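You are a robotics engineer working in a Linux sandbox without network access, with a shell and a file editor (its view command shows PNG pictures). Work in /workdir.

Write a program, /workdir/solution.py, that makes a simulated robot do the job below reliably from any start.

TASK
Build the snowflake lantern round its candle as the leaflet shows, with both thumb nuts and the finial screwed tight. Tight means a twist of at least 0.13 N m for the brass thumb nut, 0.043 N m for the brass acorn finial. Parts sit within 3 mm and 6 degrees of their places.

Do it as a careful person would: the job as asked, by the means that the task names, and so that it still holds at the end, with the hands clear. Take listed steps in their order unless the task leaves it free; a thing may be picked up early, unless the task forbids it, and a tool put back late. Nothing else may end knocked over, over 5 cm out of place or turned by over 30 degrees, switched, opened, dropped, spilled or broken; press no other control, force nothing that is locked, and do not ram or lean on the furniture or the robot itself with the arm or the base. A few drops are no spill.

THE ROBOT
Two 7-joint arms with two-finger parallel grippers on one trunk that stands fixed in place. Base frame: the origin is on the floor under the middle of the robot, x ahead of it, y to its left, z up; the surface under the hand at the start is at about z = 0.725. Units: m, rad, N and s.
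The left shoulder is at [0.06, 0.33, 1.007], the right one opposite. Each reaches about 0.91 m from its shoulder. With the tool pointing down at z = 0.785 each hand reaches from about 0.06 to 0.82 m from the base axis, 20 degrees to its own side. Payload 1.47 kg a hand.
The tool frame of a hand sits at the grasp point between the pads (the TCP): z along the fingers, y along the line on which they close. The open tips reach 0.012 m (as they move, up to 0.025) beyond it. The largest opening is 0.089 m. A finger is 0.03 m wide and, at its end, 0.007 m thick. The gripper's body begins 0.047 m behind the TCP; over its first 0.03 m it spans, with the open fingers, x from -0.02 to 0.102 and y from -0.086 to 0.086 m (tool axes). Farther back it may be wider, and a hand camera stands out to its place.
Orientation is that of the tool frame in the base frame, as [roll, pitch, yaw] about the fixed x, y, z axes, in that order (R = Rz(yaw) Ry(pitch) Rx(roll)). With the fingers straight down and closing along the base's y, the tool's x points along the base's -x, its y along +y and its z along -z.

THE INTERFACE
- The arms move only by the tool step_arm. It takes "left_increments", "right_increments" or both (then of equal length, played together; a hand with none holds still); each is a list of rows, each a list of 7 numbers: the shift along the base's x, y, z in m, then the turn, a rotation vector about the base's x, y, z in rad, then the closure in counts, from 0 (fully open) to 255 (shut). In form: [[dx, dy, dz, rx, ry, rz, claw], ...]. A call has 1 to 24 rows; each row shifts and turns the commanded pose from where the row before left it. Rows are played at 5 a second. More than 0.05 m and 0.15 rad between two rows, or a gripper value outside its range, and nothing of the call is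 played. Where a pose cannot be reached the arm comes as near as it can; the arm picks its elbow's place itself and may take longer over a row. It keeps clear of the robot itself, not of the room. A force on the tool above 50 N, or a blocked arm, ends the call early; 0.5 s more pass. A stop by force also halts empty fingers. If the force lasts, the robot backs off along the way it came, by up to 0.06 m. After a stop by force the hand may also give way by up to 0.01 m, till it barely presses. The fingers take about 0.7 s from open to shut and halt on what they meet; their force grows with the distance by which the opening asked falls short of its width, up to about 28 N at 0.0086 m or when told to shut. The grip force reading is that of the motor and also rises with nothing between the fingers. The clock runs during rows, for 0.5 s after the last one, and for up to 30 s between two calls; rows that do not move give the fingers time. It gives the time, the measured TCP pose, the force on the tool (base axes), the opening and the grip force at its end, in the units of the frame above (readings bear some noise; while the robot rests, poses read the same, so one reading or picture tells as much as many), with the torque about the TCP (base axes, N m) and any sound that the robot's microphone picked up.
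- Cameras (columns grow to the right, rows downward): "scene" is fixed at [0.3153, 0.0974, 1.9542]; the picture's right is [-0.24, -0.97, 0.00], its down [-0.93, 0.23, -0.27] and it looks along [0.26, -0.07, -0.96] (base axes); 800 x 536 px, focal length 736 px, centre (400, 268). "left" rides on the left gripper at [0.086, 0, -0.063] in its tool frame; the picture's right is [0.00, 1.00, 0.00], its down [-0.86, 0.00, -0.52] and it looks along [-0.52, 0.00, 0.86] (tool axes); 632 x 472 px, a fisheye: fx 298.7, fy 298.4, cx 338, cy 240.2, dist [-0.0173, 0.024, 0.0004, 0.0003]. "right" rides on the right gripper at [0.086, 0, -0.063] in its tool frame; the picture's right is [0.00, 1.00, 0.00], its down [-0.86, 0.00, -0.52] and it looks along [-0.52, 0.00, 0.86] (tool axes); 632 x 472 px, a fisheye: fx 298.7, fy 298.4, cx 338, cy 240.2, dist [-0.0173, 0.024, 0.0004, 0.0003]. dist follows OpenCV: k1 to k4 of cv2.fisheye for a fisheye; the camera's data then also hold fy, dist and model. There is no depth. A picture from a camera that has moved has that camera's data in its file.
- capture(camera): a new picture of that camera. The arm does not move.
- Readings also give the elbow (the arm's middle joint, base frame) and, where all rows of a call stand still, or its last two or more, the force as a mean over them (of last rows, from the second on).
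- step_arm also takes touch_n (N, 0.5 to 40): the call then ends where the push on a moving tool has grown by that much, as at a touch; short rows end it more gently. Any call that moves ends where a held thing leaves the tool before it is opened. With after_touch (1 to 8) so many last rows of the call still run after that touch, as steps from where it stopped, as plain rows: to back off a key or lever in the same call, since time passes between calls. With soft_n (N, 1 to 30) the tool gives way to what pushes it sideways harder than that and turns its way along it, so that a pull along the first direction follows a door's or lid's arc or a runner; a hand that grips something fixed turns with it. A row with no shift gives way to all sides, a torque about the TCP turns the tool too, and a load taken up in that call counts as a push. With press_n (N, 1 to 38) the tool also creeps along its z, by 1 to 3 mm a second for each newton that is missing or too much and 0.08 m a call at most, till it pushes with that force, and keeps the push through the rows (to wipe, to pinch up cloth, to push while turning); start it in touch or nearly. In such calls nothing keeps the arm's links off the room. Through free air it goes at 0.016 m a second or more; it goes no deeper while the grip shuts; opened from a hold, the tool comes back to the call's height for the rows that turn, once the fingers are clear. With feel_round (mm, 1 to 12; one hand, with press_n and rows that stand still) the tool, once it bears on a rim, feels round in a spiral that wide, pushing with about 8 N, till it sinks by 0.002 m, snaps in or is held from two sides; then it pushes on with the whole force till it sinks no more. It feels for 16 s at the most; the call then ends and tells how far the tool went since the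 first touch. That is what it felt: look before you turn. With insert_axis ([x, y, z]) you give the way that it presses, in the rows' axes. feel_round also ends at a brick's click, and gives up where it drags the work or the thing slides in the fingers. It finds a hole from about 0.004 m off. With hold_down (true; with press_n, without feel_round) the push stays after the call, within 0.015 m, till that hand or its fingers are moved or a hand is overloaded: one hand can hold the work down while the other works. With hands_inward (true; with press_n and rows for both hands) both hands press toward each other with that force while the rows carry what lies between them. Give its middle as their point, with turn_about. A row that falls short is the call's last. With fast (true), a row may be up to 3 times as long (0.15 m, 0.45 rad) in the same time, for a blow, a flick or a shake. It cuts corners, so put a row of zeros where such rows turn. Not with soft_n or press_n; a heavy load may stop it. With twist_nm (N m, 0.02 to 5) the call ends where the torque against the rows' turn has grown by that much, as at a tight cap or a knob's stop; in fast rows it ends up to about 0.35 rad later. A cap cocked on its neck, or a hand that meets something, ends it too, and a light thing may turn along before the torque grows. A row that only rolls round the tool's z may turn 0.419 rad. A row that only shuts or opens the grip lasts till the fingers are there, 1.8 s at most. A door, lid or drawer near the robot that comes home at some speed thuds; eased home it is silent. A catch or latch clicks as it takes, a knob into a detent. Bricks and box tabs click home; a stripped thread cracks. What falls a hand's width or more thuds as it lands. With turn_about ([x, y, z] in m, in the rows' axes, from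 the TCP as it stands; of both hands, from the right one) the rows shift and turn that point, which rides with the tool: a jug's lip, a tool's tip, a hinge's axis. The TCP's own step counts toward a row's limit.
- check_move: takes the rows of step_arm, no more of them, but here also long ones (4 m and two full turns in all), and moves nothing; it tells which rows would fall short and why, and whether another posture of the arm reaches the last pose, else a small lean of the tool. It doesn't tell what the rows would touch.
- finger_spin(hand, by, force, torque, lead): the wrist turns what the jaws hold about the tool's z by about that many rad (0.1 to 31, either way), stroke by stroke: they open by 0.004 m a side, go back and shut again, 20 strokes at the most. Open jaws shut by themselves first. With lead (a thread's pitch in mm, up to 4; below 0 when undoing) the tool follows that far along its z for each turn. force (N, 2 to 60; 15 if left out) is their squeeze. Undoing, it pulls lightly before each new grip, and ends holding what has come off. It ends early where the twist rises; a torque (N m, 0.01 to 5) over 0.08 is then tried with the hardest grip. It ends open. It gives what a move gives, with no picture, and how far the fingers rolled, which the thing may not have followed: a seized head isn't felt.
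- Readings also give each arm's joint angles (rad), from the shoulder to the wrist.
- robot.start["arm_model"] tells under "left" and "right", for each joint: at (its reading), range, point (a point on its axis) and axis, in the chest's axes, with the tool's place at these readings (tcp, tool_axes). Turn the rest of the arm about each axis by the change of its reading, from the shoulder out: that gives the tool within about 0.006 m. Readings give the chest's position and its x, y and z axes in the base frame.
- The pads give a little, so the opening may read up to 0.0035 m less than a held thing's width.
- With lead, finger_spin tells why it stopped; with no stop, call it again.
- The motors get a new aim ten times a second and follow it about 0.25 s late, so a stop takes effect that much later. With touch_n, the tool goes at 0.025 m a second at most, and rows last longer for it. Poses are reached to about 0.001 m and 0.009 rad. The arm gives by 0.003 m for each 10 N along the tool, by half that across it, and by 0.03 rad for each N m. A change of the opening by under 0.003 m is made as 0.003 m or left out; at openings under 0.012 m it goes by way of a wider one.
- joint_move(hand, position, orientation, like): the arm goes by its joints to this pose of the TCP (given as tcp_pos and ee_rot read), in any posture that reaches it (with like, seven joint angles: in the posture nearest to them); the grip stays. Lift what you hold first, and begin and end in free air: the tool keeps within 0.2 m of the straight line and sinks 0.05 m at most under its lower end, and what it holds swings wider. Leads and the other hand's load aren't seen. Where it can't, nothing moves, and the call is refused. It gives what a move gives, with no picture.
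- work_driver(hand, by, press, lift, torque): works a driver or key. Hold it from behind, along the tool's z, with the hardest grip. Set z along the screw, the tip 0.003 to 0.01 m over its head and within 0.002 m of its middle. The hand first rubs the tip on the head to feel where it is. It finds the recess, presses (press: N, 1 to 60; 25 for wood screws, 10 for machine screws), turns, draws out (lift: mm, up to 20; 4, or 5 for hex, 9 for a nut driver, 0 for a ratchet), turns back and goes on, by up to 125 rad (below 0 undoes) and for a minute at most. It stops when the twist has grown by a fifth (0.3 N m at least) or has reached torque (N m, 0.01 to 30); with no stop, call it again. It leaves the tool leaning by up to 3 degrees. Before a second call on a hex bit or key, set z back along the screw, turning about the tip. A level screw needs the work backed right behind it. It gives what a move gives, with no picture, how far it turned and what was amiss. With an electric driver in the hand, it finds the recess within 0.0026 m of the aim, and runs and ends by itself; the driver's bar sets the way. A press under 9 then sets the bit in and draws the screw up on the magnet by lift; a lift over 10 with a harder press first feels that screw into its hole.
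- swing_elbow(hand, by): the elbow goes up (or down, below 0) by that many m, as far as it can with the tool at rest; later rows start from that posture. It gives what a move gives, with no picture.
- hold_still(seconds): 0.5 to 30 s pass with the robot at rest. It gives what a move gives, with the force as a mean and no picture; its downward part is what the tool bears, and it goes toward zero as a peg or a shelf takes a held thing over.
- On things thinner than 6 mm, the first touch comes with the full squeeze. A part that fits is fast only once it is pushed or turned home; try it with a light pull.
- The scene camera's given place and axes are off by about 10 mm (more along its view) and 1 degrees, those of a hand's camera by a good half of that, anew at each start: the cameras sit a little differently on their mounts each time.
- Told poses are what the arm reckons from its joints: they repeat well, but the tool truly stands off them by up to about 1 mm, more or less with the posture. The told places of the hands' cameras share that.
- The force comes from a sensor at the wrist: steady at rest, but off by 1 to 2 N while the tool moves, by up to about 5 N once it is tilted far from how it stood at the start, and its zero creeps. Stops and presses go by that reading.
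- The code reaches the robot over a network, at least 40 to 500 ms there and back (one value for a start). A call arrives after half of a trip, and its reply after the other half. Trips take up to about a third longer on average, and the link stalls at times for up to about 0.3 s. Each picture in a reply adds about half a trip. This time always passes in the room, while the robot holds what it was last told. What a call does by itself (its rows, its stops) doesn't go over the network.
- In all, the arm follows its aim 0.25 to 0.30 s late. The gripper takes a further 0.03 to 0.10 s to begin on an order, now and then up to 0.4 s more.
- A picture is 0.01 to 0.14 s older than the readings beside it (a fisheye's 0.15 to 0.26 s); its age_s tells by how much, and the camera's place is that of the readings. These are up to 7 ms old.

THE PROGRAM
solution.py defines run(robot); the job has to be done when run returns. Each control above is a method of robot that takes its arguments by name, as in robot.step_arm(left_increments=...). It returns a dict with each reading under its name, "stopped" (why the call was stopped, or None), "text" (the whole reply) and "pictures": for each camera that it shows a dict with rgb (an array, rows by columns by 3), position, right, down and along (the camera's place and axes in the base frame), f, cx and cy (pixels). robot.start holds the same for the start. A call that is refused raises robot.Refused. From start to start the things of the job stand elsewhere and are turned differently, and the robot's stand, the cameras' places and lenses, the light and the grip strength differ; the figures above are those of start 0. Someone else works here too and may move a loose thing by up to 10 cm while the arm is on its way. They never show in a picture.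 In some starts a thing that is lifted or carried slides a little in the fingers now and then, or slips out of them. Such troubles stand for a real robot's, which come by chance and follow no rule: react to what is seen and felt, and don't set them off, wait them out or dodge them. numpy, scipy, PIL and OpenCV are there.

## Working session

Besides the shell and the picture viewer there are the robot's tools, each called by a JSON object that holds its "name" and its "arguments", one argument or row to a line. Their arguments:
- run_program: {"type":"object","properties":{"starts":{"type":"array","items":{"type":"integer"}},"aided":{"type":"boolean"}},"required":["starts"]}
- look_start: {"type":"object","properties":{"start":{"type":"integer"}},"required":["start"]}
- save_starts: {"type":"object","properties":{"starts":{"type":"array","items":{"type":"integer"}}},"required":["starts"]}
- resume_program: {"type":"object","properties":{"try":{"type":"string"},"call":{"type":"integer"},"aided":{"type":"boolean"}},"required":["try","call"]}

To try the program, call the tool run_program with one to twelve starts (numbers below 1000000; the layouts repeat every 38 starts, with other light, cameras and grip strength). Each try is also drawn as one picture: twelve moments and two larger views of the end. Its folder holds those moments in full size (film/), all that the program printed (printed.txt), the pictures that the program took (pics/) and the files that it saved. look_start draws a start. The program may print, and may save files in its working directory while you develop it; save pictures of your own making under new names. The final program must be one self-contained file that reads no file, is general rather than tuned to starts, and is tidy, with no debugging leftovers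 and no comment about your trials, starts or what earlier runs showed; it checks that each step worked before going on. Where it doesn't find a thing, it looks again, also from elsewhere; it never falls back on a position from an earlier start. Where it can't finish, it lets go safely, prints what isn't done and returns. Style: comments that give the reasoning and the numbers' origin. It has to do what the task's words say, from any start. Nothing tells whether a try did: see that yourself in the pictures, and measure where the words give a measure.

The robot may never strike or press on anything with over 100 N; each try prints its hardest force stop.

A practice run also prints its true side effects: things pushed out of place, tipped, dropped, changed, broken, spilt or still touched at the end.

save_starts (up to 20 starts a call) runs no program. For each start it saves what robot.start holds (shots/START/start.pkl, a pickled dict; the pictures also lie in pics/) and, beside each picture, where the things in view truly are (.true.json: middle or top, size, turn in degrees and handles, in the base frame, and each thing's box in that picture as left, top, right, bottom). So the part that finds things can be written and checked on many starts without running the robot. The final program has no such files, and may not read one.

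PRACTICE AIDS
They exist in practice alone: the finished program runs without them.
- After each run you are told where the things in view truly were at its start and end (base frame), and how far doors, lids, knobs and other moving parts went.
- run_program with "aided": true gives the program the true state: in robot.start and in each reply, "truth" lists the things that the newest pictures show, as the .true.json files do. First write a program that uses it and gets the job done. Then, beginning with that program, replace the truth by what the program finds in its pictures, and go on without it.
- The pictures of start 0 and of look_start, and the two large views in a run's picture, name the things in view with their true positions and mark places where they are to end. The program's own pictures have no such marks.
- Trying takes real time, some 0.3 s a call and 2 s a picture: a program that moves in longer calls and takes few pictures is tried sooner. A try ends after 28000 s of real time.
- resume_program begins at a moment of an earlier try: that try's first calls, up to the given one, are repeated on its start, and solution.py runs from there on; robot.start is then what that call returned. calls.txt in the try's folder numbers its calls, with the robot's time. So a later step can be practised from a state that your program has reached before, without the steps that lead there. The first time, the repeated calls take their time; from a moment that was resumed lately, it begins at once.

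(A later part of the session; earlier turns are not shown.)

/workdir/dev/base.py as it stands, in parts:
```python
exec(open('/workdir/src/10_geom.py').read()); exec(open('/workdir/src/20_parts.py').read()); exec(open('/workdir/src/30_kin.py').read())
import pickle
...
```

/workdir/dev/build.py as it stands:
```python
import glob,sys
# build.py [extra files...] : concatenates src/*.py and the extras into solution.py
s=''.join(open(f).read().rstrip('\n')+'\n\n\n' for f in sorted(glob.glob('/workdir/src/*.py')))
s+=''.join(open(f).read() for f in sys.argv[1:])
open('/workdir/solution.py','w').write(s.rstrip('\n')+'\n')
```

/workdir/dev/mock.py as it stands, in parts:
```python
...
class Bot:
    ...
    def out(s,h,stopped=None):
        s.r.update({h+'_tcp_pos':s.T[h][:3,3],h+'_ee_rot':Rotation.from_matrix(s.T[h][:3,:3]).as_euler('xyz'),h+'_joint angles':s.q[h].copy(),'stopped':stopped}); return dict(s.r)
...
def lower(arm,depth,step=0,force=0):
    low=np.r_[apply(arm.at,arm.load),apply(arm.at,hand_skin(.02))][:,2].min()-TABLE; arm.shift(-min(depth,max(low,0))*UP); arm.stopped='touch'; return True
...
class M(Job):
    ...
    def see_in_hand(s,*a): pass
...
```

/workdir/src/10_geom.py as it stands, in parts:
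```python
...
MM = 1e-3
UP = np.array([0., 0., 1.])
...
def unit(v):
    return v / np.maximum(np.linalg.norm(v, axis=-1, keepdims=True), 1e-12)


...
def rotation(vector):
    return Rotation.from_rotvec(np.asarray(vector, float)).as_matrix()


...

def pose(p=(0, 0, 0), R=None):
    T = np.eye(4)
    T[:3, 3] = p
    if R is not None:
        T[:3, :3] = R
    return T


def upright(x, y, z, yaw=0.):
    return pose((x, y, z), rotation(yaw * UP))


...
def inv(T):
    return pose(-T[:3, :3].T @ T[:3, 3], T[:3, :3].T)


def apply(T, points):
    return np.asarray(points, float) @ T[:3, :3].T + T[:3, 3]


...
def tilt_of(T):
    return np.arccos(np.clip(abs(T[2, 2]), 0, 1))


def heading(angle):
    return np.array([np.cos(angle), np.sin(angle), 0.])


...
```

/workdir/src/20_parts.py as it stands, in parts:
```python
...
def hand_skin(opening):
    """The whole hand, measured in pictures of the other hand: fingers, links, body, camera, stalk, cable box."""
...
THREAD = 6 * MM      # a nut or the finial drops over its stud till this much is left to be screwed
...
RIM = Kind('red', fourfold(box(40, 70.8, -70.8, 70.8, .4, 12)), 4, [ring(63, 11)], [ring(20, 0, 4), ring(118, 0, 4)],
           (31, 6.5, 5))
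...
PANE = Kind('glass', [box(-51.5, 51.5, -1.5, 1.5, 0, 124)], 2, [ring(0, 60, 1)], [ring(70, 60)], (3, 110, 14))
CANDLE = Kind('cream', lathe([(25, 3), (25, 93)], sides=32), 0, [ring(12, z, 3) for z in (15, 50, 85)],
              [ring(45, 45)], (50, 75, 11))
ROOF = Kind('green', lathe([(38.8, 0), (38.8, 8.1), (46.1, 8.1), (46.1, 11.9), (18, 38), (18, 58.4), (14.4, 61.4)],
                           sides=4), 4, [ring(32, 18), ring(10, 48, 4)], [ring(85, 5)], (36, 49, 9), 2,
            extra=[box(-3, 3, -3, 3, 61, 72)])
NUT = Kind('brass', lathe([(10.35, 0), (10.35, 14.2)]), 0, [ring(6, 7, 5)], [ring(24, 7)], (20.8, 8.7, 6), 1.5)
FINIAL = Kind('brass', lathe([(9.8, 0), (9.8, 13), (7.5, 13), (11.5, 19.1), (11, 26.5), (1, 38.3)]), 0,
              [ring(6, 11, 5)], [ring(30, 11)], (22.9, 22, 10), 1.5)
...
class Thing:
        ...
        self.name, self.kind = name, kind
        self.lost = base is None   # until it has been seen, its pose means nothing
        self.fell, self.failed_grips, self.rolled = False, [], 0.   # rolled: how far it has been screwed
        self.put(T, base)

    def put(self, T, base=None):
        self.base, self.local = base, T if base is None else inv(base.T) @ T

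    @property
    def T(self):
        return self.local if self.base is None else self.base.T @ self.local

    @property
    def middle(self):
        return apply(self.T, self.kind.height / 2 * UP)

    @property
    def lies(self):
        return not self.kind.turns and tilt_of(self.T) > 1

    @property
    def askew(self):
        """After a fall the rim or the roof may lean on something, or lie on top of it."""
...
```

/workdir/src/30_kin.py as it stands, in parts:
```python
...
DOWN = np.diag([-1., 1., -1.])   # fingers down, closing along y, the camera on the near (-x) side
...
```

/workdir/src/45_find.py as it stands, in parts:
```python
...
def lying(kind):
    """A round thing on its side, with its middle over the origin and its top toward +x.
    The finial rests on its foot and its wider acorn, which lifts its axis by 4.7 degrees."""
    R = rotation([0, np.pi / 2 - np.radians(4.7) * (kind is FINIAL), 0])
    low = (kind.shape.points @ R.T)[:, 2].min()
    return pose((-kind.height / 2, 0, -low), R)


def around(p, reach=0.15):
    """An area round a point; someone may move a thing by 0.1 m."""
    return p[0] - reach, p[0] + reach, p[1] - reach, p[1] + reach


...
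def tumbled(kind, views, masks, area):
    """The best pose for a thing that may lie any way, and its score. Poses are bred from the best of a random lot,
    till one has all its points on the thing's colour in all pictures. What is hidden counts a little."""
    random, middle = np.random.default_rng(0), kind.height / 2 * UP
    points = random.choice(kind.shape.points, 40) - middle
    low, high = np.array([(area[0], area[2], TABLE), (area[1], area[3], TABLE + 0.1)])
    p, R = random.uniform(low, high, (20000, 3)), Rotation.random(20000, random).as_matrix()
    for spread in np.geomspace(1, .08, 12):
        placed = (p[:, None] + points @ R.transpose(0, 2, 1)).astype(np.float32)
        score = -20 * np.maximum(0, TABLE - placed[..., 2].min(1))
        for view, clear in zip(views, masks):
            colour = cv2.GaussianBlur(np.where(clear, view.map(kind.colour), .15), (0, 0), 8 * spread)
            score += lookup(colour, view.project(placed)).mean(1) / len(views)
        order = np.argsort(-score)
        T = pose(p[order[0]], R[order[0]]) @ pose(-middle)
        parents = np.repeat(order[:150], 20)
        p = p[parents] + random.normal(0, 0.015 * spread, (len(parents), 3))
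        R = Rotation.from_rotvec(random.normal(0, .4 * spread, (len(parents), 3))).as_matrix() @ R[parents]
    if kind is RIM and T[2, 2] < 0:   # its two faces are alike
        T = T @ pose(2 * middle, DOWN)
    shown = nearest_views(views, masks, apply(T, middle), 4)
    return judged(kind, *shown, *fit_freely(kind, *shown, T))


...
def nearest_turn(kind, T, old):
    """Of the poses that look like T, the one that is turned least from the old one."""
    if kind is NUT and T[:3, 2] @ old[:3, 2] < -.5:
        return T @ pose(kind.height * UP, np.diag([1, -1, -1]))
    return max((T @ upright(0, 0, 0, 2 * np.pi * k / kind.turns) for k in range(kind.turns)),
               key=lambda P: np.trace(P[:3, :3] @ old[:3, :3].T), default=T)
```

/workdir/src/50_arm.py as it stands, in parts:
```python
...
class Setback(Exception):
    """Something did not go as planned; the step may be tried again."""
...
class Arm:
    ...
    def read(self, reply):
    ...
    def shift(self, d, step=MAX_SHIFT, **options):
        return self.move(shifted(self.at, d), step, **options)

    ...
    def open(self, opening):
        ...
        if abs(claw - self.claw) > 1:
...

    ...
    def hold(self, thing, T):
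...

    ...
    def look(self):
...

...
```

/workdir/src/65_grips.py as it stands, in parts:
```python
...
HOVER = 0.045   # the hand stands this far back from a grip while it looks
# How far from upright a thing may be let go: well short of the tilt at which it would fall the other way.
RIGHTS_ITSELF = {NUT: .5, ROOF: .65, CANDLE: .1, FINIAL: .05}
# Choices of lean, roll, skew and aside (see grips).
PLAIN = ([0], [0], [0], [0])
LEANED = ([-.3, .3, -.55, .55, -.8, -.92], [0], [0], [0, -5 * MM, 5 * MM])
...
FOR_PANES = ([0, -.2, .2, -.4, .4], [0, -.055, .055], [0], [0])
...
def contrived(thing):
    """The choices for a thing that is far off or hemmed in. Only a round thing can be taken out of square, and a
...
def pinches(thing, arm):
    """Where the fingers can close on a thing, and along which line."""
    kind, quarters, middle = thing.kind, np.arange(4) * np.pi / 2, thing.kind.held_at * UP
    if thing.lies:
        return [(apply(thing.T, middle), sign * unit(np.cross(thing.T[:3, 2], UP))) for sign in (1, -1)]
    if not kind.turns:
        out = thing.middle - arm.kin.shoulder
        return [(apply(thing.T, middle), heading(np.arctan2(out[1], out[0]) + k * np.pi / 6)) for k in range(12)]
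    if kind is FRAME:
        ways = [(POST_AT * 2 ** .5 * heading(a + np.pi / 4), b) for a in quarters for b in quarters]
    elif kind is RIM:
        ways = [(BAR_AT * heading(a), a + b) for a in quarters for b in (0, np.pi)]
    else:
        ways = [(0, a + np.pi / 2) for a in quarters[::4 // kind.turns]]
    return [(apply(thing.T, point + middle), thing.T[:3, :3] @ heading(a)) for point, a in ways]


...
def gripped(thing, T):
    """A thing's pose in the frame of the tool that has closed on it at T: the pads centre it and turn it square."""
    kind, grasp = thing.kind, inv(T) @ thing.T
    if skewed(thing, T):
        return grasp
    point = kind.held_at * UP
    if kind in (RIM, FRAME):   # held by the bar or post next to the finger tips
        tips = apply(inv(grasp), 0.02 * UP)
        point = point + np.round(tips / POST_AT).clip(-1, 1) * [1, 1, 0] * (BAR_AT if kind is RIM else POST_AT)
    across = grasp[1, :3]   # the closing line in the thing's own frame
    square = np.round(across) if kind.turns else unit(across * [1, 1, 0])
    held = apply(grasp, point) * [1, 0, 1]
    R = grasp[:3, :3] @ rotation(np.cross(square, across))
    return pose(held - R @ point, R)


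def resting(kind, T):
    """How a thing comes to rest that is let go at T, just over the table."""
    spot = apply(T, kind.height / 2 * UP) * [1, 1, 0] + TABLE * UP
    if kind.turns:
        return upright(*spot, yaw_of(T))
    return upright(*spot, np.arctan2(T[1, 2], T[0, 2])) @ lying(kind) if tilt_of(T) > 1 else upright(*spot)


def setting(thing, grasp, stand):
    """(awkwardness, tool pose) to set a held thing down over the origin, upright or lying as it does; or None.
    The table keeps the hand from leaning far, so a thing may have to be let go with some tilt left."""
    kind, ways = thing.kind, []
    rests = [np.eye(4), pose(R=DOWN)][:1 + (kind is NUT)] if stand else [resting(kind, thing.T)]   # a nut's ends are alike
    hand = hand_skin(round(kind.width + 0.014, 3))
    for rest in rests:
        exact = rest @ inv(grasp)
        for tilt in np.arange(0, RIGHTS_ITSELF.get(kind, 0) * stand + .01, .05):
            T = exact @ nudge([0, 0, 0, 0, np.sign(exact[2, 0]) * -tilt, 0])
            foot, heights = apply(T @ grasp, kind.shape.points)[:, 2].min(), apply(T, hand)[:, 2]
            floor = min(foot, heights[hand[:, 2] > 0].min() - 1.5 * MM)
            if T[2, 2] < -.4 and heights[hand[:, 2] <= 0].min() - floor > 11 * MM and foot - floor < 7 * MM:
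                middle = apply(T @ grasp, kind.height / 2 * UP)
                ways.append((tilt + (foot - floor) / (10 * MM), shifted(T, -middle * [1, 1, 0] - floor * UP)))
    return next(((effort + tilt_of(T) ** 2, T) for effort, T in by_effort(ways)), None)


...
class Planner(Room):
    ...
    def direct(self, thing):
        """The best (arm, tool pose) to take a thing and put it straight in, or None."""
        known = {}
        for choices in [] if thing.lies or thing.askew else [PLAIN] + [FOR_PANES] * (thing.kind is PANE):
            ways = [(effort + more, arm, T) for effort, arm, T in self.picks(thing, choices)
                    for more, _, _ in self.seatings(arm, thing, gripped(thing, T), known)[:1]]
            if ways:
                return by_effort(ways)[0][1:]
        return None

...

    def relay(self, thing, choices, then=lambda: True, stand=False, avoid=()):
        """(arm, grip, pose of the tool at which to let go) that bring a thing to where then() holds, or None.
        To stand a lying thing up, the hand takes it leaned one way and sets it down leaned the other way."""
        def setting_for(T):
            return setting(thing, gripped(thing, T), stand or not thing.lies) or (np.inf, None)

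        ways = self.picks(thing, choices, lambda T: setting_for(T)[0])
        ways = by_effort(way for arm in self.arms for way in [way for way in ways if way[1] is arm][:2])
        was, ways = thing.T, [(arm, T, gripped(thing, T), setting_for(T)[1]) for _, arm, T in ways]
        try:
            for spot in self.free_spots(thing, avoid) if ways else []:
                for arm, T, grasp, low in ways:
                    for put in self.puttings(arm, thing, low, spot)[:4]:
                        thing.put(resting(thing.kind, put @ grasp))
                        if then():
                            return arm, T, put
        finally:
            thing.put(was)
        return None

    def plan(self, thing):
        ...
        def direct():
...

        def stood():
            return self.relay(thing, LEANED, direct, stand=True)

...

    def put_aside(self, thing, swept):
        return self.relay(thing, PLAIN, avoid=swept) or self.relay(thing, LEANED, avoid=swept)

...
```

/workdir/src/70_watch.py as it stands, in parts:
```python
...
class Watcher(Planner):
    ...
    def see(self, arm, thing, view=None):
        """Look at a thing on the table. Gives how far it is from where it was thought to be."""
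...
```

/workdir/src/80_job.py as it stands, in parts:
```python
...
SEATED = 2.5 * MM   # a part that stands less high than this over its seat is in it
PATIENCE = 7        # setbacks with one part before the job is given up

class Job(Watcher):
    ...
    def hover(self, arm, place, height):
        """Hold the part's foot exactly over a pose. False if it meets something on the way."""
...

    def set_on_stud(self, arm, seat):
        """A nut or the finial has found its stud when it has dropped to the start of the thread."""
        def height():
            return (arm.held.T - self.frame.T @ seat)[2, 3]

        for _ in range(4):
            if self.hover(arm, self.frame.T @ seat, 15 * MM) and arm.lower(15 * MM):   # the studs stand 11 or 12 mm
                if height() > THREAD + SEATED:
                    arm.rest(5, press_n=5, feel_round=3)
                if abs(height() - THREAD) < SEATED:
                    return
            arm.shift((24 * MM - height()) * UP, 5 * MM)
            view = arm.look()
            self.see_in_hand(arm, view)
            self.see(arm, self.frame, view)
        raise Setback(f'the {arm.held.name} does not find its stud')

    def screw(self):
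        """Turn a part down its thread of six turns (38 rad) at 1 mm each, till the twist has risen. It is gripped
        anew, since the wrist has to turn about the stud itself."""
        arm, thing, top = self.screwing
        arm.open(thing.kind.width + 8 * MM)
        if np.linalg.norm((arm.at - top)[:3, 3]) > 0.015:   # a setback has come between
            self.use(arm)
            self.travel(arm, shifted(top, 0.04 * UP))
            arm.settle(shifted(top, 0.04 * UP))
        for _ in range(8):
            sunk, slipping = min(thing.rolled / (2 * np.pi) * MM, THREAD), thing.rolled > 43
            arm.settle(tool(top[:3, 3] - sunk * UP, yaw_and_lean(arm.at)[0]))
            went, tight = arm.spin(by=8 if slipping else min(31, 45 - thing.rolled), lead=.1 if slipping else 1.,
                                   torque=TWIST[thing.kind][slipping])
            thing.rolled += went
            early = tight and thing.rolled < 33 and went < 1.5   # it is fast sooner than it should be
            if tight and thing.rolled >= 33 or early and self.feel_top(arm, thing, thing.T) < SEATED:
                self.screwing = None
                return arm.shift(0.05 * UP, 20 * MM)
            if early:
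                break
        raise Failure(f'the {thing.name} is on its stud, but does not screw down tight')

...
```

```bash
cd /workdir; cat src/30_kin.py | head -40; cat dev/mock.py; cat dev/mc.sh
```

```text
# ---------------------------------------------------------------- kinematics

DOWN = np.diag([-1., 1., -1.])   # fingers down, closing along y, the camera on the near (-x) side
MAX_SHIFT, MAX_TURN = 0.04, 0.14   # per row, a little under the interface's limits
LIMB = 0.055      # half the thickness of the forearm and the wrist
STRETCH = 0.640   # from shoulder to wrist, 9 mm short of the straight arm


def tool(p, yaw=0., lean=(0, 0, 0)):
    """Fingers down, the camera looking along yaw; the whole is then leaned by a level rotation vector."""
    return pose(p, rotation(lean) @ rotation(yaw * UP) @ DOWN)


def lean_toward(direction, angle):
    """The lean that swings the finger tips toward a level direction."""
    return np.cross(unit(direction * [1, 1, 0]), UP) * angle


def yaw_and_lean(T):
    lean = lean_toward(T[:3, 2], np.arccos(np.clip(-T[2, 2], -1, 1)))
    return yaw_of(rotation(-lean) @ T[:3, :3] @ DOWN), lean


def between(A, B, laps=0, shift=MAX_SHIFT, turn=MAX_TURN):
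    """Poses from A (left out) to B; laps adds whole turns of yaw, to go the long way round."""
    (yaw0, lean0), (yaw1, lean1) = yaw_and_lean(A), yaw_and_lean(B)
    spin, way = wrap(yaw1 - yaw0) + 2 * np.pi * laps, B[:3, 3] - A[:3, 3]
    n = int(max(1, np.ceil(np.linalg.norm(way) / shift),
                np.ceil((abs(spin) + np.linalg.norm(lean1 - lean0)) / turn)))
    return [tool(A[:3, 3] + t * way, yaw0 + t * spin, lean0 + t * (lean1 - lean0)) for t in np.arange(1, n + 1) / n]


class Kinematics:
    def __init__(self, model, chest):
        self.at, self.range = np.array(model['at']), np.array(model['range'])
        self.points, self.axes = np.array(model['point']) + chest, unit(np.array(model['axis']))
        u, _, vt = np.linalg.svd(np.array(model['tool_axes']).T)
        self.tcp = pose(np.array(model['tcp']) + chest, u @ vt)
        self.shoulder, self.roll = self.points[0], self.axes[6] @ self.tcp[:3, 2]   # the last joint's sense about z
        self.skew = np.cross(np.eye(3)[None], self.axes[:, None])
# kinematic Monte Carlo of the job's logic: mock.py first last step seed
import pickle,json,sys,time,glob,traceback
for f in sorted(glob.glob('/workdir/src/*.py')): exec(compile(open(f).read(),f,'exec'))
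exec('KINDS='+open('/workdir/dev/t11.py').read().split('KINDS=')[1].split("if __name__")[0])
np.set_printoptions(precision=3,suppress=True,linewidth=160)
class Bot:
    class Refused(Exception): pass
    def __init__(s,n):
        s.start=pickle.load(open(f'/workdir/shots/{n}/start.pkl','rb')); s.r=dict(s.start); s.T={}; s.q={}; s.kin={}; s.notes=[]; s.width=None
        for h in('left','right'):
            s.kin[h]=Kinematics(s.start['arm_model'][h],np.array(s.start['chest position'])); s.q[h]=np.array(s.start[h+'_joint angles']); s.T[h]=s.kin[h].forward(s.q[h])[0]
    def out(s,h,stopped=None):
        s.r.update({h+'_tcp_pos':s.T[h][:3,3],h+'_ee_rot':Rotation.from_matrix(s.T[h][:3,:3]).as_euler('xyz'),h+'_joint angles':s.q[h].copy(),'stopped':stopped}); return dict(s.r)
    def step_arm(s,**k):
        h='left' if 'left_increments' in k else 'right'
        for r in k[h+'_increments']:
            assert np.linalg.norm(r[:3])<=.05 and np.linalg.norm(r[3:6])<=.15,r
            T=pose(s.T[h][:3,3]+r[:3],rotation(r[3:6])@s.T[h][:3,:3]); q=s.kin[h].solve(T,s.q[h],20)
            if q is None or s.kin[h].slack(q)<-.1: s.notes.append('SHORT'); break
            s.T[h],s.q[h]=T,q
            s.r[h+'_opening']=max(np.interp(r[6],[0,100,150,160,180,200,230,255],[88.9,54.1,36.9,32.8,25.5,18.7,8.1,0])*MM,s.width if r[6]==255 and s.width else 0)
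        return s.out(h)
    def check_move(s,**k): return {}
    def swing_elbow(s,hand,by):
        q=s.kin[hand].posture(s.T[hand])
        if abs(s.q[hand][2])<1.2 and abs(q[4]-s.q[hand][4])<1.2: q[6]=s.q[hand][6]+wrap(q[6]-s.q[hand][6]); s.q[hand]=q if abs(q[6])<3.05 else s.q[hand]
        return s.out(hand)
    def joint_move(s,hand,like,position,orientation): s.T[hand]=pose(position,Rotation.from_euler('xyz',orientation).as_matrix()); s.q[hand]=s.kin[hand].solve(s.T[hand],like,20); s.notes.append('J'); return s.out(hand)
    def finger_spin(s,hand,**k):
        s.q[hand][6]=rng.choice([3.05,-3.05,rng.uniform(-3,3)]); s.T[hand]=s.kin[hand].forward(s.q[hand])[0]
        return {**s.out(hand,'torque asked'),'fingers rolled':38}
Arm.look=lambda s:None
def calibrate(*a): pass
def white_balance(v): return np.ones(3)
def lower(arm,depth,step=0,force=0):
    low=np.r_[apply(arm.at,arm.load),apply(arm.at,hand_skin(.02))][:,2].min()-TABLE; arm.shift(-min(depth,max(low,0))*UP); arm.stopped='touch'; return True
Arm.lower=lower
class M(Job):
    def enter(s,t,*a): t.put(s.true[t]); t.lost=False; return True
    def track(s,v,t): return s.enter(t)
    def notice(s,*a): pass
    def see_in_hand(s,*a): pass
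    def place(s,t,p,r,rest,least):
        for _ in range(200):
            P=upright(*(p[:2]+r*rng.uniform(.3,1)*heading(rng.uniform(0,7))[:2]),TABLE)@rest; pts=apply(P,t.kind.skin); x=Thing('',t.kind,P)
            if s.gap(pts,[t]).min()>least and pts[:,0].min()>.27 and all(x.distance(o.middle[None])[0]>0 for o in s.others(t)): s.true[t]=P; return P
        s.true[t]=t.T
    def take(s,arm,t,g):
        s.bot.width=width_for(t,g)
        if not t.base and t.kind is not FRAME and t not in s.moved and rng.random()<.4:
            s.moved.add(t); s.place(t,t.middle,.1,shifted(t.T,-t.middle*[1,1,0]-TABLE*UP),.004); s.bot.notes.append('m-'+t.name)
        s.fresh=True; s.bot.notes.append(t.name[:3]+arm.side[0].upper()+('%d'%np.degrees(tilt_of(g)) if tilt_of(g)>.02 else '')+'e'*int(skewed(t,g)))
        return super().take(arm,t,g)
    def put_down(s,arm,put):
        t=arm.held; super().put_down(arm,put); s.true[t]=t.T
    def let_go(s,arm,out):
        t=arm.held; super().let_go(arm,out); s.true[t]=upright(*t.T[:2,3],TABLE,yaw_of(t.T))
    def travel(s,arm,goal,again=True):
        t=arm.held
        if t and s.fresh and rng.random()<{NUT:.2,RIM:.25,CANDLE:.1,ROOF:.1,FINIAL:.1}.get(t.kind,0):
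            lie=not t.kind.turns and rng.random()<.6 or t.kind is FINIAL
            s.place(t,t.middle+rng.uniform(0,.3)*(goal[:3,3]-t.middle),.08,upright(0,0,0,rng.uniform(0,7))@lying(t.kind) if lie else upright(0,0,0,rng.uniform(0,7)*(t.kind.turns>0)),.002)
            s.bot.width=0; s.bot.notes.append('DROP'+'l'*lie); arm.rest(1)
        s.fresh=False; s.goal=goal
        return super().travel(arm,goal,again)
    def set_in(s,arm,place,ledge,step): s.hover(arm,place,ledge+.005); arm.shift(-(ledge+.005)*UP)
    def set_on_stud(s,arm,seat): s.hover(arm,s.frame.T@seat,.015); arm.shift(-.009*UP)
def make(n):
    b=Bot(n); J=M(b); J.bot=b; W=world(n); J.true={}; J.moved=set(); J.fresh=False
    for t in J.things:
        if t.kind is not PANE: w=next(w for w in W if w.kind is t.kind); W.remove(w); J.true[t]=w.T if t.kind.turns or w.lies else upright(*w.T[:3,3])
    return b,J
if __name__=='__main__':
  import builtins
  for n in range(*map(int,sys.argv[1:4])):
    rng=np.random.default_rng(n+100*int(sys.argv[4])); b,J=make(n); t0=time.time(); bad=[]
    def print(*a):
        m=' '.join(map(str,a))
        if 'slipped' not in m and 'All parts' not in m:
            b.notes.append('['+m.replace('Setback: ','')[:50]+']'); bad.append(m)
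            if len(bad)==1: pickle.dump(([(t.name,t.T,t.base and t.base.name,t.lost) for t in J.things],[(a.at,a.joints,a.opening,a.held and a.held.name) for a in J.arms],J.goal),open(f'/tmp/mock_{n}_{sys.argv[4]}.pkl','wb'))
    try: J.run()
    except Exception: b.notes.append(traceback.format_exc()[-500:]); bad.append('Not')
    ok=not any('Not' in m for m in bad)
    builtins.print(n,'ok' if ok else 'FAIL','%.0fs'%(time.time()-t0),' '.join(b.notes)[-420:] if bad or 'SHORT' in b.notes else '',flush=True)
#!/bin/bash
# mc.sh SEED
cd /workdir; export OMP_NUM_THREADS=1
timeout 560 python dev/mock.py 0 38 2 $1 > /tmp/m0.txt 2>&1 & timeout 560 python dev/mock.py 1 38 2 $1 > /tmp/m1.txt 2>&1; wait
cat /tmp/m0.txt /tmp/m1.txt | sed -E 's/(\[[^]]*\] )(\1)+/\1x /g' | awk '{n++; if (NF>3 || $3+0>60) print} END{print n" runs"}'
```

```bash
cd /workdir; python - <<'E'
import re
def sub(f,a,b,n=1):
    s=open(f).read(); assert s.count(a)>=1,(f,a); assert n!=1 or s.count(a)==1,(f,a,s.count(a)); open(f,'w').write(s.replace(a,b))
sub('src/20_parts.py','''    @property
    def askew(self):''','''    @property
    def inverted(self):
        """A nut's ends look alike, but only one of them takes the thread. Which is up is a guess till it is tried."""
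        return self.kind is NUT and self.T[2, 2] < 0 and not self.lies

    @property
    def askew(self):''')
sub('src/45_find.py','''def around(p, reach=0.15):''','''def turned_over(kind, T):
    return T @ pose(kind.height * UP, np.diag([1, -1, -1]))


def around(p, reach=0.15):''')
sub('src/45_find.py','T = T @ pose(2 * middle, DOWN)','T = turned_over(kind, T)')
sub('src/45_find.py','return T @ pose(kind.height * UP, np.diag([1, -1, -1]))\n    return max','return turned_over(kind, T)\n    return max')
f='src/65_grips.py'
sub(f,'''# How far from upright a thing may be let go: well short of the tilt at which it would fall the other way.
RIGHTS_ITSELF = {NUT: .5, ROOF: .65, CANDLE: .1, FINIAL: .05}''','''# With how much tilt a thing may be let go to stand, and to lie: well short of where it would fall the other way.
RIGHTS_ITSELF = {NUT: (.5, .3), ROOF: (.65, 0), CANDLE: (.1, 0), FINIAL: (.05, 0), RIM: (0, 0)}''')
sub(f,'''        out = thing.middle - arm.kin.shoulder
        return [(apply(thing.T, middle), heading(np.arctan2(out[1], out[0]) + k * np.pi / 6)) for k in range(12)]''','''        out, point = thing.middle - arm.kin.shoulder, thing.middle + middle - kind.height / 2 * UP
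        return [(point, heading(np.arctan2(out[1], out[0]) + k * np.pi / 6)) for k in range(12)]''')
sub(f,'''    return upright(*spot, np.arctan2(T[1, 2], T[0, 2])) @ lying(kind) if tilt_of(T) > 1 else upright(*spot)
''','''    if tilt_of(T) > 1:
        return upright(*spot, np.arctan2(T[1, 2], T[0, 2])) @ lying(kind)
    return upright(*spot) if T[2, 2] > 0 else turned_over(kind, upright(*spot))
''')
s=open(f).read(); a=s.index('def setting('); b=s.index('            T = exact @ nudge')
s=s[:a]+'''def setting(thing, grasp, tip):
    """(awkwardness, tool pose) to set a held thing down over the origin, or None. With tip it is turned a quarter
    toward upright. The table keeps the hand from leaning far, so it may have to be let go with some tilt left."""
    kind, ways, rests = thing.kind, [], [np.eye(3)]
    if thing.inverted and tip:
        rests = [rotation(sign * np.pi / 2 * grasp[1, :3]) for sign in (1, -1)]
    elif (thing.inverted or thing.lies) and not tip:
        rests = [turn_onto(thing.T[:3, 2], resting(kind, thing.T)[:3, 2]) @ thing.T[:3, :3]]
    hand = hand_skin(round(kind.width + 0.014, 3))
    for rest in rests:
        exact = pose(R=rest) @ inv(grasp)
        for tilt in np.arange(0, RIGHTS_ITSELF[kind][int(tilt_of(rest) > 1)] + .01, .05):
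'''+s[b:]
open(f,'w').write(s)
sub('src/10_geom.py','''def pose(p=''','''def turn_onto(a, b):
    """The least turn that takes one unit vector onto another."""
    return rotation(unit(np.cross(a, b)) * np.arccos(np.clip(a @ b, -1, 1)))


def pose(p=''')
sub(f,"R = grasp[:3, :3] @ rotation(np.cross(square, across))","R = grasp[:3, :3] @ turn_onto(square, across)")
sub(f,'''        known = {}
        for choices in [] if thing.lies or thing.askew else [PLAIN] + [FOR_PANES] * (thing.kind is PANE):''','''        if thing.lies or thing.inverted or thing.askew:
            return None
        known = {}
        for choices in [PLAIN, FOR_PANES] if thing.kind is PANE else [PLAIN]:''')
sub(f,'''then=lambda: True, stand=False, avoid=()):''','''then=lambda: True, tip=False, avoid=()):''')
sub(f,'''To stand a lying thing up, the hand takes''','''To tip a thing, the hand takes''')
sub(f,"gripped(thing, T), stand or not thing.lies)","gripped(thing, T), tip)")
s=open(f).read(); a=s.index('        def stood():'); b=s.index('    def put_aside')
s=s[:a]+'''        def tipped():   # an inverted nut is first laid on its side
            return self.relay(thing, LEANED, tipped if thing.inverted else direct, tip=True)

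        way = direct()
        if way or thing.kind is PANE:
            return way and (*way, None)
        then = tipped if thing.lies or thing.inverted else direct
        way = then()
        if not way and thing.kind is NUT and thing.lies and thing.fell:   # either end may be its top
            thing.put(turned_over(NUT, thing.T))
            way = then()
        for choices in (PLAIN, LEANED, contrived(thing)):
            way = way or self.relay(thing, choices, then)
        return way

'''+s[b:]
s=s.replace("        way = then()\n        if not way and thing.kind is NUT","        way = then is tipped and tipped()\n        if not way and thing.kind is NUT").replace("            way = then()\n","            way = tipped()\n")
open(f,'w').write(s)
f='src/80_job.py'
s=open(f).read(); a=s.index('    def set_on_stud'); b=s.index('    def screw(')
s=s[:a]+'''    def set_on_stud(self, arm, seat):
        """A nut or the finial has found its stud when it has dropped to the start of the thread. A nut that is upside
        down takes no hold there and slides on to the rim."""
        def height():
            return (thing.T - self.frame.T @ seat)[2, 3]

        thing, slid = arm.held, 0
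        for _ in range(5):
            if self.hover(arm, self.frame.T @ seat, 15 * MM):   # the studs stand 11 or 12 mm over the seats
                touched = arm.lower(15 * MM)
                if height() > THREAD + SEATED:
                    arm.rest(5, press_n=5, feel_round=3)
                if touched and abs(height() - THREAD) < SEATED:
                    return
                slid += height() < SEATED
            arm.shift((24 * MM - height()) * UP, 5 * MM)
            if thing.kind is NUT and slid == 2:
                arm.hold(thing, turned_over(NUT, thing.T))
                raise Setback(f'the {thing.name} is upside down')
            view = arm.look()
            self.see_in_hand(arm, view)
            self.see(arm, self.frame, view)
        raise Setback(f'the {thing.name} does not find its stud')

'''+s[b:]
s=s.replace("PATIENCE = 7        #","PATIENCE = 12       #")
open(f,'w').write(s)
# mock: nuts may be upside down
f='dev/mock.py'
sub(f,"    def set_on_stud(s,arm,seat): s.hover(arm,s.frame.T@seat,.015); arm.shift(-.009*UP)","""    def set_on_stud(s,arm,seat):
        s.hover(arm,s.frame.T@seat,.015); arm.shift(-.009*UP); t=arm.held
        if t.kind is NUT and t not in s.tried and rng.random()<.5:
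            s.tried.add(t); arm.shift(.018*UP); arm.hold(t,turned_over(NUT,t.T)); s.bot.notes.append('INV'); raise Setback('slipped upside down')""")
sub(f,"J.moved=set();","J.moved=set(); J.tried=set();")
sub(f,"if bad or 'SHORT' in b.notes else ''","if bad or 'SHORT' in b.notes or len(sys.argv)>5 else ''")
E
sed -n '/def plan(self/,/def put_aside/p' src/65_grips.py; OMP_NUM_THREADS=1 python dev/mock.py 0 6 1 2 v
```

```text
    def plan(self, thing):
        """(arm, grip, where to put the thing down or None if it goes straight to its seat), or None."""
        def direct():
            return self.direct(thing)

        def tipped():   # an inverted nut is first laid on its side
            return self.relay(thing, LEANED, tipped if thing.inverted else direct, tip=True)

        way = direct()
        if way or thing.kind is PANE:
            return way and (*way, None)
        then = tipped if thing.lies or thing.inverted else direct
        way = then is tipped and tipped()
        if not way and thing.kind is NUT and thing.lies and thing.fell:   # either end may be its top
            thing.put(turned_over(NUT, thing.T))
            way = tipped()
        for choices in (PLAIN, LEANED, contrived(thing)):
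            way = way or self.relay(thing, choices, then)
        return way

    def put_aside(self, thing, swept):
0 ok 9s canR panL panL panL11 panR23 rimR m-other nut othR othR m-nut nutR nutR INV nutL52 nutL17 nutR J rooL finL31 m-finial finL finL
1 ok 10s fraL canR panR panR panR panR rimR othR m-nut nutR nutR rooL m-finial finL finL finL17 finL
2 ok 10s m-candle canR canR panL11 panL23 panR panR rimR m-other nut othR othR m-nut nutR nutR INV nutR52 nutL45 nutL rooL m-roof rooR rooR finR m-finial finR31 finR31 finR
3 ok 9s canR panL panL panL panL m-rim rimR rimR m-other nut othL othL INV nutL othL52 othR17 othL rooL m-finial finL finL finL31 finL
4 ok 14s canR canL panL panL panL panL11 rimR m-nut nutL nutL INV m-other nut othR othR17 othL INV othL52 othL17 othL nutR52 nutL17 nutL m-roof rooL rooL m-finial finR17 finL17 finL
5 ok 14s J canR panL panL panL panL m-rim rimR rimR othL INV nutL INV m-other nut othR52 othR45 J othR17 othR nutR52 nutL17 nutL m-roof rooL17 rooL31 rooR m-finial finL45 finL31 finR
```

```bash
cd /workdir; echo "dict(run='027_start15',call=379,built=['nut'],until='roof')" > dev/res.txt; python dev/build.py dev/trace.py dev/resume.py
```

```text
(no output)
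```

{"name": "resume_program", "arguments": {
  "try": "027_start15",
  "call": 379,
  "aided": true
}}

```text
start 15: the program ran to its end; ended at 1298 s after 244 calls; force stops 0; side effects: none; picture: runs/031_start15/film.png
truly, at the start (base frame, m): red lantern frame middle [0.561, -0.144, 0.81], turned -102.0 degrees; cream church candle middle [0.419, -0.29, 0.772], turned -32.0 degrees; snowflake pane middle [0.529, 0.049, 0.793], turned -95.0 degrees; snowflake pane middle [0.577, 0.046, 0.793], turned -95.0 degrees; snowflake pane middle [0.621, 0.042, 0.793], turned -95.0 degrees; snowflake pane middle [0.669, 0.039, 0.793], turned -95.0 degrees; red top rim middle [0.545, -0.447, 0.731], turned -92.0 degrees; green lantern roof middle [0.83, 0.162, 0.761], turned -128.0 degrees; brass thumb nut middle [0.705, -0.249, 0.732], turned -104.0 degrees; brass thumb nut middle [0.521, -0.292, 0.732], turned -38.0 degrees; brass acorn finial middle [0.583, 0.247, 0.737], turned 84.0 degrees; pane holder middle [0.599, 0.044, 0.739], turned -95.0 degrees
truly, at the end (base frame, m): red lantern frame middle [0.559, -0.143, 0.81], turned -103.0 degrees; cream church candle middle [0.559, -0.144, 0.785], turned 3.0 degrees; snowflake pane middle [0.547, -0.199, 0.807], turned 167.0 degrees; snowflake pane middle [0.572, -0.089, 0.807], turned 167.0 degrees; snowflake pane middle [0.613, -0.156, 0.807], turned -103.0 degrees; snowflake pane middle [0.505, -0.131, 0.807], turned -103.0 degrees; red top rim middle [0.56, -0.144, 0.877], turned -103.0 degrees; green lantern roof middle [0.83, 0.162, 0.761], turned -128.0 degrees; brass thumb nut middle [0.517, -0.076, 0.89], turned -65.0 degrees; brass thumb nut middle [0.602, -0.21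, 0.89], turned 87.0 degrees; brass acorn finial middle [0.583, 0.247, 0.737], turned 84.0 degrees; pane holder middle [0.599, 0.044, 0.739], turned -95.0 degrees; snowflake lantern leaflet middle [0.856, -0.266, 0.858], turned -96.0 degrees
```

```bash
cd /workdir; grep -v -E 'swing_elbow|  park |look [0-9]|= enter|STOP' runs/031*/log.txt | cut -c1-170 | tail -n +12
```

```text
 820.8 c412    = see 0.0000 other nut <0.3720 -0.0598 0.7250 y0.0 t0.0> ttilt 180 err [0.0, -0.8, 0.1] yaw -4.0 
 833.3 c421   = take True op 0.0208 
 833.3 c421   bring left
 836.9 c424    = see_in_hand None grasp [0.1, 0.0, 28.0] tilt 0.2  ttilt 180 err [0.2, 0.1, -0.2] yaw -3.8 
 836.9 c424    = see 0.0018 frame <0.5614 -0.1460 0.7250 y77.5 t0.0> ttilt 0 err [0.4, -1.0, -6.0] yaw -0.5 
 836.9 c424   = bring <0.0560 0.0560 0.1580 y0.0 t0.0>  
 836.9 c424   set_on_stud left <0.0560 0.0560 0.1580 y0.0 t0.0>
 844.0 c430    = hover True <0.5183 -0.0793 0.9263 y-102.8 t0.2> 
 848.0 c431    = lower False (0.0150)<0.5185 -0.0789 0.9115 y-102.8 t0.2>[ 0.3 -0.6 -0.8] foot 0.8835 
 849.9 c433    = see_in_hand None grasp [0.1, 0.0, 28.0] tilt 0.2  ttilt 180 err [-0.1, -0.4, 0.0] yaw -4.3 
 849.9 c433    = see 0.0006 frame <0.5618 -0.1463 0.7250 y77.5 t0.0> ttilt 0 err [0.8, -1.3, -6.0] yaw -0.5 
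 855.8 c438    = hover True <0.5196 -0.0791 0.9263 y-102.7 t0.3> 
 857.9 c439    = lower True (0.0150)<0.5197 -0.0791 0.9232 y-102.7 t0.3>[ 0.3 -0.8  0.1] foot 0.8952 
 864.0 c441  PRINT Setback: the other nut is upside down
 864.0 c441  recover
 864.0 c441   put_back left
 864.0 c441    put_down left <0.3704 -0.0001 0.7530 y77.3 t0.0>
 872.7 c446     = see_in_hand None grasp [0.1, 0.0, 13.4] tilt 0.1  ttilt 180 err [0.3, -0.8, 0.7] yaw -4.2 
 878.0 c448     = lower True (0.0160)<0.3705 0.0001 0.7530 y77.3 t0.1>[ 0.5 -0.7 -0.5] foot 0.7396 
 880.7 c450  build_in other nut
 880.7 c450   take left other nut <0.3614 -0.0085 0.7548 y43.3 t52.7>
 886.1 c454    = see 0.0003 other nut <0.3702 0.0001 0.7392 y0.0 t0.0> ttilt 180 err [-0.8, -0.9, 0.1] yaw -42.0 
 887.6 c456    = see 0.0004 other nut <0.3699 0.0001 0.7392 y0.0 t0.0> ttilt 180 err [-1.1, -0.9, 0.1] yaw -42.0 
 896.9 c462   = take True op 0.0208 
 896.9 c462   put_down left <0.3756 -0.0172 0.7557 y-73.3 t20.1>
 902.1 c465    = see_in_hand None grasp [-4.4, 0.0, 19.9] tilt 71.9  ttilt 108 err [0.1, -0.9, 0.6] yaw 20.4 
 907.3 c467    = lower True (0.0160)<0.3754 -0.0176 0.7570 y-73.1 t20.2>[ 0.7 -0.4  0.5] foot 0.7398 
 910.0 c469   take right other nut <0.3682 0.0068 0.7558 y106.6 t17.2>
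 925.1 c477    = see 1.0316 other nut <0.3763 -0.0049 0.7250 y0.0 t0.0> ttilt 90 err [1.3, -2.9, -3.9] yaw -16.0 
 925.1 c477   = take False op 0.0389 
 925.1 c477   take left other nut <0.3763 -0.0049 0.7534 y-16.6 t0.0>
 936.9 c483    = see 1.0290 other nut <0.3727 0.0042 0.7353 y-74.0 t90.0> ttilt 90 err [-0.3, -0.6, -0.7] yaw -0.0 
 936.9 c483   = take False op 0.0389 
 936.9 c483   take left other nut <0.3768 -0.0100 0.7558 y-74.0 t17.2>
 940.6 c486    = see 0.0007 other nut <0.3722 0.0044 0.7353 y105.4 t90.0> ttilt 90 err [-0.9, -0.4, -0.7] yaw -0.6 
 942.1 c488    = see 0.0008 other nut <0.3725 0.0041 0.7353 y-73.5 t90.0> ttilt 90 err [-0.5, -0.7, -0.7] yaw 0.5 
 950.4 c493   = take True op 0.0204 
 950.4 c493   put_down left <0.3580 -0.0071 0.7553 y30.0 t44.2>
 956.4 c497    = see_in_hand None grasp [-8.0, 0.0, 23.0] tilt 29.1  ttilt 151 err [-0.8, -0.8, 0.2] yaw 21.1 
 962.3 c499    = lower True (0.0160)<0.3580 -0.0067 0.7532 y30.0 t44.0>[ 0.5 -1.3 -0.8] foot 0.7311 
 965.0 c501   take left other nut <0.3698 0.0001 0.7534 y-16.8 t0.0>
 969.8 c505    = see 0.0033 other nut <0.3671 -0.0018 0.7250 y0.0 t0.0> ttilt 180 err [0.1, -0.8, 0.1] yaw -13.0 
 971.2 c507    = see 0.0003 other nut <0.3668 -0.0019 0.7250 y0.0 t0.0> ttilt 180 err [-0.2, -0.9, 0.1] yaw -13.0 
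 979.5 c512   = take True op 0.0208 
 979.5 c512   bring left
 983.8 c515    = see_in_hand None grasp [-0.1, -0.0, 28.5] tilt 0.1  ttilt 180 err [0.4, -0.0, 0.2] yaw -13.4 
 983.8 c515    = see 0.0004 frame <0.5615 -0.1464 0.7250 y77.6 t0.0> ttilt 0 err [0.5, -1.4, -6.0] yaw -0.4 
 983.8 c515   = bring <0.0560 0.0560 0.1580 y0.0 t0.0>  
 983.8 c515   set_on_stud left <0.0560 0.0560 0.1580 y0.0 t0.0>
 986.5 c517    = hover True <0.5190 -0.0799 0.9271 y-102.2 t0.1> 
 988.6 c518    = lower True (0.0150)<0.5189 -0.0795 0.9232 y-102.2 t0.1>[-0.1 -0.5 -0.2] foot 0.8947 
 993.9 c521    = see_in_hand None grasp [-0.1, -0.0, 28.5] tilt 0.1  ttilt 180 err [-0.4, -0.0, 0.8] yaw -13.4 
 993.9 c521    = see 0.0005 frame <0.5617 -0.1461 0.7250 y77.5 t0.0> ttilt 0 err [0.7, -1.1, -6.0] yaw -0.5 
 996.4 c523    = hover True <0.5188 -0.0792 0.9272 y-102.7 t0.1> 
 998.6 c524    = lower True (0.0150)<0.5190 -0.0796 0.9230 y-102.7 t0.1>[-0.3 -0.2 -0.4] foot 0.8945 
1003.8 c526  PRINT Setback: the other nut is upside down
1003.8 c526  recover
1003.8 c526   put_back left
1003.8 c526    put_down left <0.3704 0.0000 0.7535 y167.7 t0.2>
1008.4 c529     = see_in_hand None grasp [0.3, -0.1, 14.0] tilt 0.1  ttilt 180 err [0.1, -0.9, 0.2] yaw -20.6 
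1013.5 c531     = lower True (0.0160)<0.3712 0.0003 0.7535 y167.7 t0.2>[ 0.4 -1.1 -0.4] foot 0.7395 
1016.2 c533  build_in other nut
1016.2 c533   take right other nut <0.3618 0.0089 0.7548 y-43.3 t52.7>
1033.8 c539    = see 0.0009 other nut <0.3707 0.0012 0.7392 y0.0 t0.0> ttilt 180 err [-0.3, 0.2, 0.1] yaw -25.0 
1035.4 c541    = see 0.0001 other nut <0.3707 0.0011 0.7392 y0.0 t0.0> ttilt 180 err [-0.3, 0.1, 0.1] yaw -25.0 
1048.0 c550   = take True op 0.0208 
1048.0 c550   put_down right <0.3835 0.0123 0.7557 y43.3 t20.1>
1054.2 c555    = see_in_hand None grasp [-5.0, 0.0, 19.2] tilt 73.1  ttilt 107 err [0.6, 0.2, 0.4] yaw -11.0 
1059.8 c557    = lower True (0.0160)<0.3838 0.0124 0.7553 y43.3 t20.1>[ 1.1  0.6 -0.8] foot 0.7390 
1062.5 c559   take left other nut <0.3613 -0.0090 0.7559 y43.4 t45.8>
1075.2 c566    = see 0.0039 other nut <0.3794 0.0052 0.7353 y44.4 t90.0> ttilt 90 err [0.4, 0.2, -0.7] yaw 1.4 
1076.7 c568    = see 0.0008 other nut <0.3789 0.0051 0.7353 y-136.5 t90.0> ttilt 90 err [-0.3, 0.2, -0.7] yaw 0.5 
1088.9 c577   = take True op 0.0204 
1088.9 c577   put_down left <0.3774 -0.0121 0.7555 y-60.0 t21.2>
1095.2 c581    = see_in_hand None grasp [-1.7, -0.0, 28.3] tilt 23.3  ttilt 23 err [-0.2, -0.3, 0.5] yaw -9.8 
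1100.5 c583    = lower True (0.0160)<0.3777 -0.0126 0.7548 y-60.2 t21.3>[ 0.6 -0.6  0.2] foot 0.7291 
1103.4 c585   take left other nut <0.3706 0.0001 0.7534 y-16.7 t0.0>
1108.6 c590    = see 0.0022 other nut <0.3721 -0.0015 0.7250 y0.0 t0.0> ttilt 0 err [0.1, -0.5, 0.1] yaw -42.0 
1110.1 c592    = see 0.0002 other nut <0.3719 -0.0014 0.7250 y0.0 t0.0> ttilt 0 err [-0.1, -0.4, 0.1] yaw -42.0 
1118.2 c597   = take True op 0.0208 
1118.2 c597   bring left
1122.5 c600    = see_in_hand None grasp [-0.5, 0.0, 28.3] tilt 0.3  ttilt 1 err [0.3, -0.5, 0.4] yaw -41.4 
1122.5 c600    = see 0.0008 frame <0.5611 -0.1462 0.7250 y77.6 t0.0> ttilt 0 err [0.1, -1.2, -6.0] yaw -0.4 
1122.5 c600   = bring <0.0560 0.0560 0.1580 y0.0 t0.0>  
1122.5 c600   set_on_stud left <0.0560 0.0560 0.1580 y0.0 t0.0>
1129.6 c606    = hover True <0.5184 -0.0795 0.9268 y-102.8 t0.3> 
1132.7 c607    = lower True (0.0150)<0.5180 -0.0792 0.9174 y-102.8 t0.3>[-1.5  0.4 -0.1] foot 0.8891 
1133.9 c608   screw
1199.5 c614    SPIN {'hand': 'left', 'by': 31, 'lead': 1.0, 'torque': 0.2} {'stopped': None, 'time_s': 1199.5, 'fingers rolled': 17.628, 'strokes': 7} [0.5178, -0.0783, 0
1272.9 c619    SPIN {'hand': 'left', 'by': 27.372, 'lead': 1.0, 'torque': 0.2} {'stopped': None, 'time_s': 1272.9, 'fingers rolled': 19.548, 'strokes': 7} [0.5161, -0.077
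1296.9 c622    SPIN {'hand': 'left', 'by': 7.823999999999998, 'lead': 1.0, 'torque': 0.2} {'stopped': 'the twist at the wrist rose to the torque asked for', 'time_s': 129
1298.3 c623  END
```

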